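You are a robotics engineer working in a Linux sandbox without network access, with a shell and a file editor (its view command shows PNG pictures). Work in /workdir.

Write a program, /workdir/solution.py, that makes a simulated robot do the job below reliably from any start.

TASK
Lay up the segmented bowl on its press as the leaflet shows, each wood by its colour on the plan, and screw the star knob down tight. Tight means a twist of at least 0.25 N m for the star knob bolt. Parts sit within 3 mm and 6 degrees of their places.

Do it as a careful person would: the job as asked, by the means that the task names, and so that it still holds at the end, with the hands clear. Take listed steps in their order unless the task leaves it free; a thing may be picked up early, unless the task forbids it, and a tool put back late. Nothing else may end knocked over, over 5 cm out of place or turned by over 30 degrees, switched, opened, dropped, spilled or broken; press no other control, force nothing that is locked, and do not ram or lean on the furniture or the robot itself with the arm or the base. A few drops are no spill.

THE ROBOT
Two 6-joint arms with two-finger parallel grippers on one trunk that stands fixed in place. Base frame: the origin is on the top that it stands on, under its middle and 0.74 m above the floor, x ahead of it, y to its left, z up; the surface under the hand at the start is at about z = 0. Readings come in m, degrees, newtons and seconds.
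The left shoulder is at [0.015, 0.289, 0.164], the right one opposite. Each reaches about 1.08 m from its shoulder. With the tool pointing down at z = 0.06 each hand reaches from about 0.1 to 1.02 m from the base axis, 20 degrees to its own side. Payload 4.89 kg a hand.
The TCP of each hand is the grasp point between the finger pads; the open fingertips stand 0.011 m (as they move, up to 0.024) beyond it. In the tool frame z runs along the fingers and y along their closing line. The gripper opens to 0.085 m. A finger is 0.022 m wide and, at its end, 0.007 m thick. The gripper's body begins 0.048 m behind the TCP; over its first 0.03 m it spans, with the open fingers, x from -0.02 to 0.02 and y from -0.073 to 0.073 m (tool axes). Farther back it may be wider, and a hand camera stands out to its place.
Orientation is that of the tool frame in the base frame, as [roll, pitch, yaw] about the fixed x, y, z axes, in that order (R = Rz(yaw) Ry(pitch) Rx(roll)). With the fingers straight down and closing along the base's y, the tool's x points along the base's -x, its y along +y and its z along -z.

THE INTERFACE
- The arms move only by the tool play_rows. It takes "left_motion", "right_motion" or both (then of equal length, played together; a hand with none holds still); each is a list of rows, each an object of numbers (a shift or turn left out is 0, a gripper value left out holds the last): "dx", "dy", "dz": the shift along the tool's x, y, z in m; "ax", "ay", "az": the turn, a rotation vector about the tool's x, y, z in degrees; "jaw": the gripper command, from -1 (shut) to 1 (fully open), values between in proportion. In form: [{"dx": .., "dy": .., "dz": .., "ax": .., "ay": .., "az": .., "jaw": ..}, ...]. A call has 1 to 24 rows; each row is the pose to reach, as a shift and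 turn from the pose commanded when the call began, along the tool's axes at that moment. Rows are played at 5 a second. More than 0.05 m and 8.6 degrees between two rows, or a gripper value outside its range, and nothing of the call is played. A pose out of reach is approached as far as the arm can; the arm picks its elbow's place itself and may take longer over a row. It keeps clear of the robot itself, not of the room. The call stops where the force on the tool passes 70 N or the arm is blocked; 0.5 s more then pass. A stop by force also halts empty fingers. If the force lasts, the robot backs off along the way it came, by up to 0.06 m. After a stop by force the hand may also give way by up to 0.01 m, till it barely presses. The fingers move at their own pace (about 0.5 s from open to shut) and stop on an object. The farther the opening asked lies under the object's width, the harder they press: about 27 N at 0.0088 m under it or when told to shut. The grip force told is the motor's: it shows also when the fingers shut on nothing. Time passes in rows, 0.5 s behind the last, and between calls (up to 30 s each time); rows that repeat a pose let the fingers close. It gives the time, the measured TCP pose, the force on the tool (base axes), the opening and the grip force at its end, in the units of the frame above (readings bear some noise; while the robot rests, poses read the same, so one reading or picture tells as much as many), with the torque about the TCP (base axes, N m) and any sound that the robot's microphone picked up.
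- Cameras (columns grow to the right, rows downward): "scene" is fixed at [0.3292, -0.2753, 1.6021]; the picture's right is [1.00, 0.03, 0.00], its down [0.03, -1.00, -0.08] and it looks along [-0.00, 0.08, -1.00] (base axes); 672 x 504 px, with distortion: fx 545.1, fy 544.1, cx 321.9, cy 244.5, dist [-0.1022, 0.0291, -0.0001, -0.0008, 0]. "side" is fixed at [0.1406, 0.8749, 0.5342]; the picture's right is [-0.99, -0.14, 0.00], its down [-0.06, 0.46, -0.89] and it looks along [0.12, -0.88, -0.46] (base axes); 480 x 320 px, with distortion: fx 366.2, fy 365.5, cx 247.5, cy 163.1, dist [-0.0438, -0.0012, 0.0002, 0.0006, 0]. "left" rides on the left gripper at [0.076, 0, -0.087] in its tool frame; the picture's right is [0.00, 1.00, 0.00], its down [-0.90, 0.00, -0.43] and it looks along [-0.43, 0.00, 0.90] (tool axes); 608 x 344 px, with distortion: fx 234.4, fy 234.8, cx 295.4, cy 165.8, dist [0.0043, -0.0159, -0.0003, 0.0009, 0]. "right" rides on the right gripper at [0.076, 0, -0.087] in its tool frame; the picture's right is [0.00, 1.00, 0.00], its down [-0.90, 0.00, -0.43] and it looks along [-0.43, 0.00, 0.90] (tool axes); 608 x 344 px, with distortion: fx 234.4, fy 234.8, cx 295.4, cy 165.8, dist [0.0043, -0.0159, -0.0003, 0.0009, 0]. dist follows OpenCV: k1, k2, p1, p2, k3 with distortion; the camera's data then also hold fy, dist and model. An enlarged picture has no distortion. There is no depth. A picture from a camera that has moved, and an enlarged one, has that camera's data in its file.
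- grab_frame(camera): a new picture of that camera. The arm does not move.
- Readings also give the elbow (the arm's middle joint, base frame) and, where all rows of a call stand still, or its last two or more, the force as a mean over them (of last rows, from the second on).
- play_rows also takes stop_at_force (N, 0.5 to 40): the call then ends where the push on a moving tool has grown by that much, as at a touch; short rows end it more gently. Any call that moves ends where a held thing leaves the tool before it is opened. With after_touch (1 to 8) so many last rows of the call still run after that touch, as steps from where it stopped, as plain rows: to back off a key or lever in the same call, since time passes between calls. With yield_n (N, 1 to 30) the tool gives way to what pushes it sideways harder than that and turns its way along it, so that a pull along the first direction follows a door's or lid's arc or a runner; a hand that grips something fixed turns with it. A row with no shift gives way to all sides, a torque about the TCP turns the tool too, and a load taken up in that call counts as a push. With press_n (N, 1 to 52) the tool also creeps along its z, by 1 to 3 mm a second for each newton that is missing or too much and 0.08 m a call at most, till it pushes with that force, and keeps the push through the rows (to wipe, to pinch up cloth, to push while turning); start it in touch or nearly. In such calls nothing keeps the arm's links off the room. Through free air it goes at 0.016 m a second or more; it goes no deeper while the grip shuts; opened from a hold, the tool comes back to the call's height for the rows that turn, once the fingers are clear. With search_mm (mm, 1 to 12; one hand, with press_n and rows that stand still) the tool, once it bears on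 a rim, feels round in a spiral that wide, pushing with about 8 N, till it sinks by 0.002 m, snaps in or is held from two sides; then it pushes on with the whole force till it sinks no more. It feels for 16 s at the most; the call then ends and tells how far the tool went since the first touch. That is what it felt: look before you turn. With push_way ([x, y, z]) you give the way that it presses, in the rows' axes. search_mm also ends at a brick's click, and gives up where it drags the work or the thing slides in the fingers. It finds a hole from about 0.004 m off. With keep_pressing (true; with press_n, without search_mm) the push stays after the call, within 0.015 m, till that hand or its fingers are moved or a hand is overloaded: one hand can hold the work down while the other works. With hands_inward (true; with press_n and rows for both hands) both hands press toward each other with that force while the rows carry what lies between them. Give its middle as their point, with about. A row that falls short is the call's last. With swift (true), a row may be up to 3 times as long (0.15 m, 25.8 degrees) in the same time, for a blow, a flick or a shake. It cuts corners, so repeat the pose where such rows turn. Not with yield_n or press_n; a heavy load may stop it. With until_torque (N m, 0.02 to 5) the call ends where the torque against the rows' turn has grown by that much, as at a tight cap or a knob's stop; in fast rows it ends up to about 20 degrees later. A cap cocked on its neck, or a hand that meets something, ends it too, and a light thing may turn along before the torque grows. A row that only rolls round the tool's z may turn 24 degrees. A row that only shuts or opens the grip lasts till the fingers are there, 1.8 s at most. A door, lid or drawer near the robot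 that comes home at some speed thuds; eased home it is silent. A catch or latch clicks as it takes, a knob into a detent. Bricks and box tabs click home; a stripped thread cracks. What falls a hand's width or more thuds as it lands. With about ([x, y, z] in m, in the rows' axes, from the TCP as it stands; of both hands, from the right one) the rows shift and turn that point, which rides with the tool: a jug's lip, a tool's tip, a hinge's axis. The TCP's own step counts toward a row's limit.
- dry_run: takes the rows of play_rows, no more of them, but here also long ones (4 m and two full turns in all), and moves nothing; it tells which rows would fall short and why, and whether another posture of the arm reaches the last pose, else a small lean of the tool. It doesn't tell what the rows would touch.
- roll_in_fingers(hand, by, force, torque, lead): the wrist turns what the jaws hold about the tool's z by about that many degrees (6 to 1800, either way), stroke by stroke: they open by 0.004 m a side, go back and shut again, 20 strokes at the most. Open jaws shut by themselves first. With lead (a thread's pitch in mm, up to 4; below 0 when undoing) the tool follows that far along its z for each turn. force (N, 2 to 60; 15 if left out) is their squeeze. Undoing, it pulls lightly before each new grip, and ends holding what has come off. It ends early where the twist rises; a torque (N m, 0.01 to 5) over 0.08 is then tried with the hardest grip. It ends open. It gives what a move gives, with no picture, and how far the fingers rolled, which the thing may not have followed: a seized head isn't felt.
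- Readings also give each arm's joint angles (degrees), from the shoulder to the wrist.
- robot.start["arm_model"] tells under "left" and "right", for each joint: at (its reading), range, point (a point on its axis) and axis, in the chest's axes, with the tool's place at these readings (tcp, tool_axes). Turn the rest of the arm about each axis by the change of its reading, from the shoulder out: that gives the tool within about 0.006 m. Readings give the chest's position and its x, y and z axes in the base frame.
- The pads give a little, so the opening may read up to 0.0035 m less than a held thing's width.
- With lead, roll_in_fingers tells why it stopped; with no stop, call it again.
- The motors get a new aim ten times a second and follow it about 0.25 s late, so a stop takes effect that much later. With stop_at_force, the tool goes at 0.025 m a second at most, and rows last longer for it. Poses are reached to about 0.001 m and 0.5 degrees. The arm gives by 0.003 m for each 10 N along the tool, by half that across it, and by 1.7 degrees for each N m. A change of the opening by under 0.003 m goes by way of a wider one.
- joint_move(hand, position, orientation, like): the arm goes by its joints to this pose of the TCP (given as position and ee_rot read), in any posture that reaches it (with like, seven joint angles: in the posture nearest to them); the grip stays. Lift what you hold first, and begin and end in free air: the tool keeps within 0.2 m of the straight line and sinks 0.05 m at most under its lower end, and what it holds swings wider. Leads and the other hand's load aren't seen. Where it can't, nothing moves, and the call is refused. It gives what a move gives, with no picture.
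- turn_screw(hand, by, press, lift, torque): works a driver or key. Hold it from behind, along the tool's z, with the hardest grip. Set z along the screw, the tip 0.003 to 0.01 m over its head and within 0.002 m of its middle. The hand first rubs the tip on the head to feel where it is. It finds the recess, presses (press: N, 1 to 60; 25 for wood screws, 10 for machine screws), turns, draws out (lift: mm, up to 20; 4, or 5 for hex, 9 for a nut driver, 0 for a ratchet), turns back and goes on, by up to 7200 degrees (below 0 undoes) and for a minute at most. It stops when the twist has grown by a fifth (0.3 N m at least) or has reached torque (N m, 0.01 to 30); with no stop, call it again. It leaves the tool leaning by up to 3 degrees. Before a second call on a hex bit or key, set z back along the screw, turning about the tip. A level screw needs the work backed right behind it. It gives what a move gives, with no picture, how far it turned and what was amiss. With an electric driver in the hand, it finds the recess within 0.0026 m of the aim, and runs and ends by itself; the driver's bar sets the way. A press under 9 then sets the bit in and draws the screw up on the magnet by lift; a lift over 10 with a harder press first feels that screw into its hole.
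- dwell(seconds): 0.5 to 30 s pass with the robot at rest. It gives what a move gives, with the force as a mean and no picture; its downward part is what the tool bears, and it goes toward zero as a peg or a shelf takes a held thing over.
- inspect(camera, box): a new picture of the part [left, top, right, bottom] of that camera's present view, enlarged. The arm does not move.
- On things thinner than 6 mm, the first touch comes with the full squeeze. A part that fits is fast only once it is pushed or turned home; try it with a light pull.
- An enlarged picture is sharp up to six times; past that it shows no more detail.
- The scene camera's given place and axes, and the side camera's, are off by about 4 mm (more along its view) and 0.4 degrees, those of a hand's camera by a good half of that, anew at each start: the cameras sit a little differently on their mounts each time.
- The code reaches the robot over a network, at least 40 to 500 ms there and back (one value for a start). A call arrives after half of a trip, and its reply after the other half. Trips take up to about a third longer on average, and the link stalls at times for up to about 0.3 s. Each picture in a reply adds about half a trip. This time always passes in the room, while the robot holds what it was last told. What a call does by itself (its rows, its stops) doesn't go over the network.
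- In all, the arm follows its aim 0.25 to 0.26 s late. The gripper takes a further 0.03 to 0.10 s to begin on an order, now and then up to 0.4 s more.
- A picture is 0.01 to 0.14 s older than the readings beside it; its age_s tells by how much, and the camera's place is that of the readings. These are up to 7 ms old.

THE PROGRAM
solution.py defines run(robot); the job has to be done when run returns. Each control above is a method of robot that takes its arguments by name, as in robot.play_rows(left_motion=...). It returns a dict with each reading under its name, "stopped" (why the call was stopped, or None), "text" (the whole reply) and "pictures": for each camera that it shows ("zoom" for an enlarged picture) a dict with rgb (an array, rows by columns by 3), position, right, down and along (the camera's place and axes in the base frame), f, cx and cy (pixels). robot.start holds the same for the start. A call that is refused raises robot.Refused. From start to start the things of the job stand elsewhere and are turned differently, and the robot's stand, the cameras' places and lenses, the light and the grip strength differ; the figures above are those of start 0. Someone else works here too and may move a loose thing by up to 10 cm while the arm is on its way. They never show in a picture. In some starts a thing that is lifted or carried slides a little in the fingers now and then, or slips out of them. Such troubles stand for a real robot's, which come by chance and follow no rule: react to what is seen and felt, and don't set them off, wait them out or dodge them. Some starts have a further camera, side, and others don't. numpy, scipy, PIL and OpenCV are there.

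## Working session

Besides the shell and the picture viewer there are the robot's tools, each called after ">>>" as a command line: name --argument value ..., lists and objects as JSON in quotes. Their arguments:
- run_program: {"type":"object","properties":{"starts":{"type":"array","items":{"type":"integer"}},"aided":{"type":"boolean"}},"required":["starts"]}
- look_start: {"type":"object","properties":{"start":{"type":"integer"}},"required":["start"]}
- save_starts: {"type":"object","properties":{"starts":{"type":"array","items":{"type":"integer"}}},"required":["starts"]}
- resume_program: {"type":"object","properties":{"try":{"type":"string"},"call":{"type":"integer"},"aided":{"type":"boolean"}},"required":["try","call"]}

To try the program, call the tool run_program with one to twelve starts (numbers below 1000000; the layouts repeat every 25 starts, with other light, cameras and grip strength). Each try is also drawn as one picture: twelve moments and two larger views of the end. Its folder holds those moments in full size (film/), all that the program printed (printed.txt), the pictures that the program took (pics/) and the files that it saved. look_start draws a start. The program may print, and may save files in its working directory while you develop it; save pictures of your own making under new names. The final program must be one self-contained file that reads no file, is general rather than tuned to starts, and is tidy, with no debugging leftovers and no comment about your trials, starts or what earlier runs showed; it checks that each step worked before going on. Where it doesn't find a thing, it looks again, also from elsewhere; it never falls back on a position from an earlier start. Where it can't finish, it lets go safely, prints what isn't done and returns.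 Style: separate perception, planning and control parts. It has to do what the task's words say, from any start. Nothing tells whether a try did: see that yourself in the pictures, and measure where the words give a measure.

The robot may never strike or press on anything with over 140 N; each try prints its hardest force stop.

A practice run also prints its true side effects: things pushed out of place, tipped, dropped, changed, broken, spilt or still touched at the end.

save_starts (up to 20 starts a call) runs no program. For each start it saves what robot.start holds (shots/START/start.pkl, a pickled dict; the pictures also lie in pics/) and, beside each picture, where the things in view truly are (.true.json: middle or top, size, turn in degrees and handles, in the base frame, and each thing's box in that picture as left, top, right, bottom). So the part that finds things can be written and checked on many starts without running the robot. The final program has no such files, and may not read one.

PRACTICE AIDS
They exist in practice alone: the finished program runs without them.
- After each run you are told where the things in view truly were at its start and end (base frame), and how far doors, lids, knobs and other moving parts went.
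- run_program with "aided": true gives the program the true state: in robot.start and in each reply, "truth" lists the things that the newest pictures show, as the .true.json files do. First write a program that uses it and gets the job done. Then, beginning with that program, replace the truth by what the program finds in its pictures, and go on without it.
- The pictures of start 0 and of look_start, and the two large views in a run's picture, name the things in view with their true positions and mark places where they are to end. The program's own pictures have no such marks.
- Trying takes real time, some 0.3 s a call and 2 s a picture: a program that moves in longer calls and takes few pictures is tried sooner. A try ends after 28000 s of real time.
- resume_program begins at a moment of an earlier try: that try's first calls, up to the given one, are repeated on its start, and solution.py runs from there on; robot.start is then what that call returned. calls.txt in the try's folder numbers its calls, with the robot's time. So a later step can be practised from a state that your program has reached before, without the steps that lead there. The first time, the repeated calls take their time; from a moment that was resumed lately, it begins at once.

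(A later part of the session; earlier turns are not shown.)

>>> run_program --starts '[75,77,79,80,82,84,86,88,90,93]' --aided true

```text
start 75: the program ran to its end; ended at 2547 s after 1142 calls; force stops 0; side effects: none; picture: runs/025_start75/film.png
truly, at the start (base frame, m): short cream segment middle [0.178, -0.009, 0.016], turned 112.0 degrees; short brown segment middle [0.255, 0.13, 0.016], turned -74.0 degrees; short cream segment middle [0.098, 0.287, 0.016], turned 166.0 degrees; short brown segment middle [0.324, 0.161, 0.016], turned -68.0 degrees; short cream segment middle [0.139, 0.142, 0.016], turned -157.0 degrees; short brown segment middle [0.35, 0.021, 0.016], turned -90.0 degrees; short cream segment middle [0.282, 0.047, 0.016], turned -65.0 degrees; short brown segment middle [0.326, 0.38, 0.016], turned 97.0 degrees; long red segment middle [0.426, 0.053, 0.016], turned -95.0 degrees; long cream segment middle [0.545, 0.101, 0.011], turned -70.0 degrees; long red segment middle [0.421, 0.236, 0.016], turned -90.0 degrees; long cream segment middle [0.327, 0.247, 0.011], turned -116.0 degrees; long red segment middle [0.555, -0.062, 0.016], turned -82.0 degrees; long cream segment middle [0.47, 0.147, 0.011], turned -91.0 degrees; long red segment middle [0.497, 0.008, 0.016], turned -77.0 degrees; long cream segment middle [0.54, 0.236, 0.011], turned -44.0 degrees
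truly, at the end (base frame, m): short cream segment middle [0.322, -0.15, 0.048], turned 91.0 degrees; short brown segment middle [0.339, -0.191, 0.048], turned 134.0 degrees; short cream segment middle [0.38, -0.092, 0.047], turned 1.0 degrees; short brown segment middle [0.421, -0.191, 0.048], turned -133.0 degrees; short cream segment middle [0.38, -0.208, 0.048], turned -179.0 degrees; short brown segment middle [0.421, -0.109, 0.047], turned -46.0 degrees; short cream segment middle [0.438, -0.15, 0.047], turned -89.0 degrees; short brown segment middle [0.339, -0.109, 0.047], turned 46.0 degrees; long red segment middle [0.353, -0.215, 0.069], turned 157.0 degrees; long cream segment middle [0.353, -0.086, 0.065], turned -157.0 degrees; long red segment middle [0.315, -0.123, 0.069], turned 67.0 degrees; long cream segment middle [0.316, -0.176, 0.065], turned 113.0 degrees; long red segment middle [0.445, -0.177, 0.069], turned -112.0 degrees; long cream segment middle [0.408, -0.215, 0.065], turned -158.0 degrees; long red segment middle [0.406, -0.085, 0.069], turned -22.0 degrees; long cream segment middle [0.445, -0.123, 0.065], turned -67.0 degrees

start 77: the program ran to its end; ended at 2126 s after 1004 calls; force stops 0; side effects: none; picture: runs/025_start77/film.png
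truly, at the start (base frame, m): short cream segment middle [0.087, 0.162, 0.016], turned 22.0 degrees; short brown segment middle [0.252, 0.201, 0.016], turned 55.0 degrees; short cream segment middle [0.117, 0.292, 0.016], turned -84.0 degrees; short brown segment middle [0.362, 0.24, 0.016], turned -92.0 degrees; short cream segment middle [0.16, 0.197, 0.016], turned -95.0 degrees; short brown segment middle [0.315, 0.17, 0.016], turned -88.0 degrees; short cream segment middle [0.231, 0.071, 0.016], turned -129.0 degrees; short brown segment middle [0.188, 0.387, 0.016], turned 56.0 degrees; long red segment middle [0.42, 0.149, 0.016], turned -93.0 degrees; long cream segment middle [0.531, 0.211, 0.011], turned 151.0 degrees; long red segment middle [0.432, 0.338, 0.016], turned -110.0 degrees; long cream segment middle [0.373, 0.336, 0.011], turned -93.0 degrees; long red segment middle [0.575, 0.128, 0.016], turned -84.0 degrees; long cream segment middle [0.44, 0.24, 0.011], turned -85.0 degrees; long red segment middle [0.52, 0.115, 0.016], turned -82.0 degrees; long cream segment middle [0.556, 0.331, 0.011], turned -141.0 degrees
truly, at the end (base frame, m): short cream segment middle [0.38, 0.008, 0.047], turned 0.0 degrees; short brown segment middle [0.339, -0.009, 0.047], turned 46.0 degrees; short cream segment middle [0.322, -0.05, 0.047], turned 90.0 degrees; short brown segment middle [0.421, -0.091, 0.048], turned -135.0 degrees; short cream segment middle [0.38, -0.108, 0.048], turned 180.0 degrees; short brown segment middle [0.421, -0.009, 0.047], turned -45.0 degrees; short cream segment middle [0.438, -0.05, 0.047], turned -90.0 degrees; short brown segment middle [0.339, -0.091, 0.048], turned 135.0 degrees; long red segment middle [0.445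, -0.076, 0.069], turned -112.0 degrees; long cream segment middle [0.316, -0.077, 0.065], turned 112.0 degrees; long red segment middle [0.316, -0.023, 0.069], turned 67.0 degrees; long cream segment middle [0.353, 0.015, 0.065], turned 22.0 degrees; long red segment middle [0.354, -0.114, 0.069], turned 157.0 degrees; long cream segment middle [0.445, -0.023, 0.065], turned -68.0 degrees; long red segment middle [0.407, 0.015, 0.069], turned -23.0 degrees; long cream segment middle [0.407, -0.115, 0.065], turned -157.0 degrees

start 79: the program ran to its end; ended at 1632 s after 834 calls; force stops 0; side effects: none; picture: runs/025_start79/film.png
truly, at the start (base frame, m): short cream segment middle [0.122, 0.042, 0.016], turned 74.0 degrees; short brown segment middle [0.313, 0.25, 0.016], turned -93.0 degrees; short cream segment middle [0.089, 0.273, 0.016], turned 108.0 degrees; short brown segment middle [0.248, 0.225, 0.016], turned -86.0 degrees; short cream segment middle [0.165, 0.216, 0.016], turned -145.0 degrees; short brown segment middle [0.311, 0.131, 0.016], turned -133.0 degrees; short cream segment middle [0.234, 0.081, 0.016], turned -67.0 degrees; short brown segment middle [0.28, 0.363, 0.016], turned -121.0 degrees; long red segment middle [0.401, 0.147, 0.016], turned -81.0 degrees; long cream segment middle [0.533, 0.249, 0.011], turned -55.0 degrees; long red segment middle [0.434, 0.335, 0.016], turned -98.0 degrees; long cream segment middle [0.359, 0.355, 0.011], turned -100.0 degrees; long red segment middle [0.511, 0.065, 0.016], turned -157.0 degrees; long cream segment middle [0.457, 0.246, 0.011], turned -92.0 degrees; long red segment middle [0.494, 0.154, 0.016], turned -103.0 degrees; long cream segment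 middle [0.531, 0.379, 0.011], turned -114.0 degrees
truly, at the end (base frame, m): short cream segment middle [0.38, -0.108, 0.047], turned 180.0 degrees; short brown segment middle [0.339, -0.009, 0.047], turned 44.0 degrees; short cream segment middle [0.38, 0.008, 0.048], turned 1.0 degrees; short brown segment middle [0.421, -0.009, 0.048], turned -45.0 degrees; short cream segment middle [0.322, -0.05, 0.047], turned 90.0 degrees; short brown segment middle [0.421, -0.091, 0.048], turned -134.0 degrees; short cream segment middle [0.438, -0.05, 0.048], turned -90.0 degrees; short brown segment middle [0.339, -0.091, 0.047], turned 135.0 degrees; long red segment middle [0.445, -0.076, 0.069], turned -112.0 degrees; long cream segment middle [0.445, -0.023, 0.065], turned -68.0 degrees; long red segment middle [0.315, -0.023, 0.069], turned 67.0 degrees; long cream segment middle [0.353, 0.014, 0.065], turned 22.0 degrees; long red segment middle [0.353, -0.114, 0.069], turned 157.0 degrees; long cream segment middle [0.407, -0.114, 0.065], turned -157.0 degrees; long red segment middle [0.407, 0.015, 0.069], turned -21.0 degrees; long cream segment middle [0.315, -0.076, 0.065], turned 112.0 degrees

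start 80: the program ran to its end; ended at 1661 s after 890 calls; force stops 0; side effects: none; picture: runs/025_start80/film.png
truly, at the start (base frame, m): short cream segment middle [0.1, 0.03, 0.016], turned 57.0 degrees; short brown segment middle [0.313, 0.259, 0.016], turned -76.0 degrees; short cream segment middle [0.086, 0.229, 0.016], turned 160.0 degrees; short brown segment middle [0.376, 0.248, 0.016], turned -91.0 degrees; short cream segment middle [0.261, 0.184, 0.016], turned 177.0 degrees; short brown segment middle [0.363, 0.16, 0.016], turned -107.0 degrees; short cream segment middle [0.262, 0.122, 0.016], turned 147.0 degrees; short brown segment middle [0.238, 0.399, 0.016], turned -123.0 degrees; long red segment middle [0.436, 0.13, 0.016], turned -99.0 degrees; long cream segment middle [0.54, 0.268, 0.011], turned 123.0 degrees; long red segment middle [0.42, 0.444, 0.016], turned 70.0 degrees; long cream segment middle [0.348, 0.368, 0.011], turned -109.0 degrees; long red segment middle [0.556, 0.151, 0.016], turned 95.0 degrees; long cream segment middle [0.441, 0.242, 0.011], turned -115.0 degrees; long red segment middle [0.577, 0.054, 0.016], turned -90.0 degrees; long cream segment middle [0.443, 0.35, 0.011], turned 92.0 degrees
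truly, at the end (base frame, m): short cream segment middle [0.438, -0.05, 0.047], turned -89.0 degrees; short brown segment middle [0.421, -0.009, 0.047], turned -44.0 degrees; short brown segment middle [0.339, -0.009, 0.047], turned 46.0 degrees; short cream segment middle [0.38, -0.108, 0.048], turned 180.0 degrees; short brown segment middle [0.421, -0.091, 0.048], turned -136.0 degrees; short cream segment middle [0.322, -0.05, 0.047], turned 90.0 degrees; short brown segment middle [0.339, -0.091, 0.048], turned 135.0 degrees; long red segment middle [0.445, -0.077, 0.069], turned -112.0 degrees; long cream segment middle [0.315, -0.076, 0.065], turned 112.0 degrees; long red segment middle [0.353, -0.114, 0.069], turned 158.0 degrees; long cream segment middle [0.445, -0.022, 0.065], turned -68.0 degrees; long red segment middle [0.315, -0.023, 0.069], turned 67.0 degrees; long cream segment middle [0.406, -0.114, 0.065], turned -158.0 degrees; long red segment middle [0.407, 0.015, 0.069], turned -22.0 degrees; long cream segment middle [0.353, 0.015, 0.065], turned 23.0 degrees; brown rim ring middle [0.38, -0.05, 0.082], turned 180.0 degrees

start 82: the program ran to its end; ended at 1344 s after 759 calls; force stops 0; side effects: none; picture: runs/025_start82/film.png
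truly, at the start (base frame, m): short cream segment middle [0.168, 0.036, 0.016], turned 123.0 degrees; short brown segment middle [0.183, 0.209, 0.016], turned -116.0 degrees; short cream segment middle [0.195, 0.368, 0.016], turned 170.0 degrees; short brown segment middle [0.309, 0.198, 0.016], turned -169.0 degrees; short cream segment middle [0.096, 0.284, 0.016], turned 148.0 degrees; short brown segment middle [0.331, 0.117, 0.016], turned -90.0 degrees; short cream segment middle [0.255, 0.081, 0.016], turned -116.0 degrees; short brown segment middle [0.274, 0.283, 0.016], turned -87.0 degrees; long red segment middle [0.385, 0.107, 0.016], turned -98.0 degrees; long cream segment middle [0.442, 0.167, 0.011], turned -90.0 degrees; long red segment middle [0.4, 0.422, 0.016], turned 143.0 degrees; long cream segment middle [0.347, 0.303, 0.011], turned 49.0 degrees; long red segment middle [0.511, 0.164, 0.016], turned 143.0 degrees; long cream segment middle [0.378, 0.196, 0.011], turned -89.0 degrees; long red segment middle [0.513, 0.052, 0.016], turned -61.0 degrees; long cream segment middle [0.448, 0.302, 0.011], turned -103.0 degrees
truly, at the end (base frame, m): short cream segment middle [0.272, -0.1, 0.048], turned 90.0 degrees; short brown segment middle [0.371, -0.142, 0.047], turned -135.0 degrees; short cream segment middle [0.33, -0.042, 0.048], turned 0.0 degrees; short brown segment middle [0.289, -0.141, 0.048], turned 135.0 degrees; short cream segment middle [0.33, -0.158, 0.047], turned 179.0 degrees; short brown segment middle [0.371, -0.06, 0.047], turned -46.0 degrees; short cream segment middle [0.388, -0.1, 0.047], turned -90.0 degrees; short brown segment middle [0.289, -0.059, 0.048], turned 45.0 degrees; long red segment middle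 [0.357, -0.036, 0.069], turned -23.0 degrees; long cream segment middle [0.395, -0.074, 0.065], turned -68.0 degrees; long red segment middle [0.303, -0.165, 0.069], turned 158.0 degrees; long cream segment middle [0.303, -0.035, 0.065], turned 22.0 degrees; long red segment middle [0.265, -0.074, 0.069], turned 67.0 degrees; long cream segment middle [0.265, -0.127, 0.065], turned 112.0 degrees; long red segment middle [0.395, -0.128, 0.069], turned -113.0 degrees; long cream segment middle [0.357, -0.166, 0.065], turned 23.0 degrees

start 84: the program ran to its end; ended at 2323 s after 973 calls; force stops 0; side effects: none; picture: runs/025_start84/film.png
truly, at the start (base frame, m): short cream segment middle [0.177, 0.002, 0.016], turned -98.0 degrees; short brown segment middle [0.301, 0.246, 0.016], turned -67.0 degrees; short cream segment middle [0.175, 0.186, 0.016], turned -80.0 degrees; short brown segment middle [0.375, 0.227, 0.016], turned -91.0 degrees; short cream segment middle [0.224, 0.273, 0.016], turned -61.0 degrees; short brown segment middle [0.385, 0.123, 0.016], turned -85.0 degrees; short cream segment middle [0.28, 0.102, 0.016], turned -10.0 degrees; short brown segment middle [0.225, 0.438, 0.016], turned -63.0 degrees; long red segment middle [0.465, 0.134, 0.016], turned -60.0 degrees; long cream segment middle [0.475, 0.241, 0.011], turned -91.0 degrees; long red segment middle [0.365, 0.452, 0.016], turned 124.0 degrees; long cream segment middle [0.368, 0.338, 0.011], turned -75.0 degrees; long red segment middle [0.561, 0.199, 0.016], turned -39.0 degrees; long cream segment middle [0.426, 0.222, 0.011], turned -93.0 degrees; long red segment middle [0.548, 0.102, 0.016], turned -65.0 degrees; long cream segment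 middle [0.491, 0.343, 0.011], turned -150.0 degrees
truly, at the end (base frame, m): short brown segment middle [0.339, -0.009, 0.047], turned 45.0 degrees; short brown segment middle [0.421, -0.091, 0.048], turned -135.0 degrees; short cream segment middle [0.322, -0.05, 0.047], turned 90.0 degrees; short brown segment middle [0.421, -0.009, 0.048], turned -46.0 degrees; short cream segment middle [0.38, 0.008, 0.047], turned 0.0 degrees; short brown segment middle [0.339, -0.091, 0.047], turned 135.0 degrees; long red segment middle [0.353, -0.114, 0.069], turned 158.0 degrees; long cream segment middle [0.354, 0.015, 0.065], turned 22.0 degrees; long red segment middle [0.316, -0.023, 0.069], turned 67.0 degrees; long cream segment middle [0.407, -0.114, 0.065], turned -158.0 degrees; long red segment middle [0.407, 0.015, 0.069], turned -22.0 degrees; long cream segment middle [0.591, -0.034, 0.011], turned -106.0 degrees; long red segment middle [0.445, -0.077, 0.069], turned -112.0 degrees; long cream segment middle [0.315, -0.077, 0.065], turned 113.0 degrees; brown rim ring middle [0.38, -0.049, 0.082], turned -90.0 degrees; round press plate middle [0.381, -0.049, 0.099], turned -99.0 degrees

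start 86: the program crashed; ended at 3025 s after 960 calls; force stops 0; side effects: none; picture: runs/025_start86/film.png
truly, at the start (base frame, m): short cream segment middle [0.191, 0.11, 0.016], turned -157.0 degrees; short brown segment middle [0.23, 0.27, 0.016], turned -83.0 degrees; short cream segment middle [0.266, 0.53, 0.016], turned -48.0 degrees; short brown segment middle [0.335, 0.36, 0.016], turned -77.0 degrees; short cream segment middle [0.116, 0.238, 0.016], turned 114.0 degrees; short brown segment middle [0.304, 0.237, 0.016], turned -101.0 degrees; short cream segment middle [0.191, 0.188, 0.016], turned -88.0 degrees; short brown segment middle [0.189, 0.403, 0.016], turned -124.0 degrees; long red segment middle [0.426, 0.257, 0.016], turned -94.0 degrees; long cream segment middle [0.489, 0.22, 0.011], turned -88.0 degrees; long red segment middle [0.438, 0.443, 0.016], turned -92.0 degrees; long cream segment middle [0.487, 0.347, 0.011], turned -81.0 degrees; long red segment middle [0.556, 0.079, 0.016], turned -33.0 degrees; long cream segment middle [0.429, 0.352, 0.011], turned -77.0 degrees; long red segment middle [0.553, 0.172, 0.016], turned -89.0 degrees; long cream segment middle [0.518, 0.487, 0.011], turned -124.0 degrees
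truly, at the end (base frame, m): short cream segment middle [0.38, -0.008, 0.047], turned -179.0 degrees; short brown segment middle [0.339, 0.091, 0.047], turned 45.0 degrees; short cream segment middle [0.38, 0.108, 0.047], turned 0.0 degrees; short brown segment middle [0.421, 0.091, 0.047], turned -45.0 degrees; short cream segment middle [0.322, 0.05, 0.047], turned 90.0 degrees; short brown segment middle [0.422, 0.009, 0.047], turned -135.0 degrees; short cream segment middle [0.438, 0.05, 0.047], turned -89.0 degrees; short brown segment middle [0.339, 0.009, 0.047], turned 134.0 degrees; long red segment middle [0.445, 0.023, 0.069], turned -112.0 degrees; long cream segment middle [0.445, 0.078, 0.065], turned -68.0 degrees; long red segment middle [0.315, 0.077, 0.069], turned 68.0 degrees; long cream segment middle [0.354, 0.115, 0.065], turned 23.0 degrees; long red segment middle [0.407, 0.115, 0.069], turned -23.0 degrees; long cream segment middle [0.316, 0.023, 0.065], turned 112.0 degrees; long red segment middle [0.353, -0.015, 0.069], turned 159.0 degrees; long cream segment middle [0.408, -0.014, 0.065], turned -158.0 degrees
Traceback (most recent call last):
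  File "solution.py", line 2372, in run
    try: _run(robot)
         ~~~~^^^^^^^
  File "solution.py", line 2269, in run
    Job(robot).carry_out()
    ~~~~~~~~~~~~~~~~~~~~^^
  File "solution.py", line 2258, in carry_out
    self.take_step(troubles > 0)
    ~~~~~~~~~~~~~~^^^^^^^^^^^^^^
  File "solution.py", line 2236, in take_step
    self.survey()
    ~~~~~~~~~~~^^
  File "solution.py", line 1973, in survey
    self.hunt(overview, leads)
    ~~~~~~~~~^^^^^^^^^^^^^^^^^
  File "solution.py", line 1952, in hunt
    while self.world.missing() and len(visited) < 14 and (place := next(suspects, None)) is not None:
                                                                   ~~~~^^^^^^^^^^^^^^^^
  File "solution.py", line 1946, in suspects
    for view in self.look_at(np.array(lookout), 220, 2, 1000):
                ~~~~~~~~~~~~^^^^^^^^^^^^^^^^^^^^^^^^^^^^^^^^^
  File "solution.py", line 1938, in look_at
    if self.reaches(self.arm, tool):
       ~~~~~~~~~~~~^^^^^^^^^^^^^^^^
  File "solution.py", line 1865, in reaches
    self.go(arm, tool, FULL_OPENING)
    ~~~~~~~^^^^^^^^^^^^^^^^^^^^^^^^^
  File "solution.py", line 2386, in _dropping_go
    return _go(self, arm, goal, opening)
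  File "solution.py", line 1860, in go
    arm.travel(space, joints, opening)
    ~~~~~~~~~~^^^^^^^^^^^^^^^^^^^^^^^^
  File "solution.py", line 1766, in travel
    stopped = self.play(poses, opening)
  File "solution.py", line 1737, in play
    stopped = self.link.call("play_rows", **self._rows(part, opening), **options)["stopped"]
              ~~~~~~~~~~~~~~^^^^^^^^^^^^^^^^^^^^^^^^^^^^^^^^^^^^^^^^^^^^^^^^^^^^^
  File "solution.py", line 2404, in _truth
    r = _call2(self, control, **a)
  File "solution.py", line 2283, in _logged
    if r.get('time_s', 0) > LIMIT: raise SystemError('time limit of the practice run')
                                   ^^^^^^^^^^^^^^^^^^^^^^^^^^^^^^^^^^^^^^^^^^^^^^^^^^^
SystemError: time limit of the practice run

start 88: the program ran to its end; ended at 1256 s after 730 calls; force stops 0; side effects: none; picture: runs/025_start88/film.png
truly, at the start (base frame, m): short cream segment middle [0.164, 0.111, 0.016], turned 122.0 degrees; short brown segment middle [0.278, 0.215, 0.016], turned -38.0 degrees; short cream segment middle [0.246, 0.399, 0.016], turned 166.0 degrees; short brown segment middle [0.365, 0.241, 0.016], turned -71.0 degrees; short cream segment middle [0.168, 0.267, 0.016], turned 147.0 degrees; short brown segment middle [0.378, 0.158, 0.016], turned -96.0 degrees; short cream segment middle [0.258, 0.105, 0.016], turned -124.0 degrees; short brown segment middle [0.401, 0.449, 0.016], turned 89.0 degrees; long red segment middle [0.436, 0.129, 0.016], turned 73.0 degrees; long cream segment middle [0.511, 0.249, 0.011], turned -99.0 degrees; long red segment middle [0.3, 0.308, 0.016], turned -87.0 degrees; long cream segment middle [0.399, 0.344, 0.011], turned -66.0 degrees; long red segment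 middle [0.551, 0.023, 0.016], turned 57.0 degrees; long cream segment middle [0.44, 0.233, 0.011], turned -98.0 degrees; long red segment middle [0.532, 0.147, 0.016], turned -129.0 degrees; long cream segment middle [0.509, 0.377, 0.011], turned -87.0 degrees
truly, at the end (base frame, m): short cream segment middle [0.322, -0.05, 0.048], turned 91.0 degrees; short brown segment middle [0.421, -0.009, 0.047], turned -46.0 degrees; short cream segment middle [0.38, -0.108, 0.047], turned 180.0 degrees; short brown segment middle [0.339, -0.009, 0.048], turned 45.0 degrees; short cream segment middle [0.38, 0.008, 0.047], turned 1.0 degrees; short brown segment middle [0.421, -0.091, 0.047], turned -135.0 degrees; short cream segment middle [0.438, -0.05, 0.047], turned -90.0 degrees; short brown segment middle [0.339, -0.091, 0.048], turned 135.0 degrees; long red segment middle [0.316, -0.023, 0.069], turned 67.0 degrees; long cream segment middle [0.408, -0.115, 0.065], turned -157.0 degrees; long red segment middle [0.354, -0.115, 0.069], turned 158.0 degrees; long cream segment middle [0.316, -0.077, 0.065], turned 112.0 degrees; long red segment middle [0.407, 0.015, 0.069], turned -23.0 degrees; long cream segment middle [0.445, -0.023, 0.065], turned -67.0 degrees; long red segment middle [0.445, -0.077, 0.069], turned -111.0 degrees; long cream segment middle [0.353, 0.014, 0.065], turned 22.0 degrees

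start 90: the program ran to its end; ended at 1339 s after 738 calls; force stops 0; side effects: none; picture: runs/025_start90/film.png
truly, at the start (base frame, m): short cream segment middle [0.209, -0.074, 0.016], turned 114.0 degrees; short brown segment middle [0.268, 0.203, 0.016], turned -84.0 degrees; short cream segment middle [0.162, 0.3, 0.016], turned 44.0 degrees; short brown segment middle [0.327, 0.157, 0.016], turned -77.0 degrees; short cream segment middle [0.067, 0.093, 0.016], turned -160.0 degrees; short brown segment middle [0.379, 0.045, 0.016], turned -112.0 degrees; short cream segment middle [0.28, 0.06, 0.016], turned -69.0 degrees; short brown segment middle [0.312, 0.37, 0.016], turned -70.0 degrees; long red segment middle [0.525, -0.059, 0.016], turned -62.0 degrees; long cream segment middle [0.512, 0.16, 0.011], turned -75.0 degrees; long red segment middle [0.43, 0.274, 0.016], turned 78.0 degrees; long cream segment middle [0.37, 0.245, 0.011], turned -102.0 degrees; long red segment middle [0.579, 0.09, 0.016], turned 103.0 degrees; long cream segment middle [0.441, 0.136, 0.011], turned -91.0 degrees; long red segment middle [0.471, 0.041, 0.016], turned -76.0 degrees; long cream segment middle [0.448, 0.385, 0.011], turned -105.0 degrees
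truly, at the end (base frame, m): short cream segment middle [0.322, -0.15, 0.047], turned 89.0 degrees; short brown segment middle [0.421, -0.109, 0.047], turned -45.0 degrees; short cream segment middle [0.38, -0.092, 0.047], turned 1.0 degrees; short brown segment middle [0.339, -0.109, 0.047], turned 45.0 degrees; short brown segment middle [0.421, -0.191, 0.048], turned -134.0 degrees; short cream segment middle [0.438, -0.15, 0.047], turned -90.0 degrees; short brown segment middle [0.339, -0.191, 0.048], turned 136.0 degrees; long red segment middle [0.406, -0.085, 0.069], turned -21.0 degrees; long cream segment middle [0.353, -0.086, 0.065], turned 23.0 degrees; long red segment middle [0.353, -0.214, 0.069], turned 156.0 degrees; long cream segment middle [0.407, -0.215, 0.065], turned -158.0 degrees; long red segment middle [0.315, -0.123, 0.069], turned 68.0 degrees; long cream segment middle [0.444, -0.123, 0.065], turned -67.0 degrees; long red segment middle [0.444, -0.177, 0.069], turned -112.0 degrees; long cream segment middle [0.315, -0.177, 0.065], turned 113.0 degrees; brown rim ring middle [0.379, -0.149, 0.082], turned 180.0 degrees

start 93: the program ran to its end; ended at 1435 s after 745 calls; force stops 0; side effects: none; picture: runs/025_start93/film.png
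truly, at the start (base frame, m): short cream segment middle [0.132, 0.057, 0.016], turned 167.0 degrees; short brown segment middle [0.245, 0.295, 0.016], turned 80.0 degrees; short cream segment middle [0.05, 0.287, 0.016], turned 21.0 degrees; short brown segment middle [0.317, 0.242, 0.016], turned -89.0 degrees; short cream segment middle [0.031, 0.205, 0.016], turned -64.0 degrees; short brown segment middle [0.352, 0.135, 0.016], turned -94.0 degrees; short cream segment middle [0.257, 0.117, 0.016], turned 2.0 degrees; short brown segment middle [0.306, 0.38, 0.016], turned 47.0 degrees; long red segment middle [0.424, 0.12, 0.016], turned 104.0 degrees; long cream segment middle [0.509, 0.254, 0.011], turned -139.0 degrees; long red segment middle [0.43, 0.342, 0.016], turned 82.0 degrees; long cream segment middle [0.339, 0.458, 0.011], turned -152.0 degrees; long red segment middle [0.549, 0.005, 0.016], turned 74.0 degrees; long cream segment middle [0.42, 0.225, 0.011], turned -96.0 degrees; long red segment middle [0.519, 0.168, 0.016], turned -88.0 degrees; long cream segment middle [0.523, 0.342, 0.011], turned 69.0 degrees
truly, at the end (base frame, m): short cream segment middle [0.38, -0.108, 0.047], turned 180.0 degrees; short brown segment middle [0.339, -0.091, 0.047], turned 136.0 degrees; short cream segment middle [0.322, -0.05, 0.047], turned 89.0 degrees; short brown segment middle [0.422, -0.009, 0.048], turned -45.0 degrees; short cream segment middle [0.438, -0.05, 0.047], turned -91.0 degrees; short brown segment middle [0.421, -0.091, 0.047], turned -136.0 degrees; short cream segment middle [0.38, 0.008, 0.048], turned 1.0 degrees; short brown segment middle [0.339, -0.009, 0.047], turned 45.0 degrees; long red segment middle [0.407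, 0.015, 0.069], turned -22.0 degrees; long cream segment middle [0.406, -0.115, 0.065], turned -158.0 degrees; long red segment middle [0.353, -0.115, 0.069], turned 156.0 degrees; long cream segment middle [0.315, -0.077, 0.065], turned 112.0 degrees; long red segment middle [0.315, -0.023, 0.069], turned 67.0 degrees; long cream segment middle [0.446, -0.024, 0.065], turned -68.0 degrees; long red segment middle [0.445, -0.077, 0.069], turned -113.0 degrees; long cream segment middle [0.353, 0.014, 0.065], turned 22.0 degrees
```

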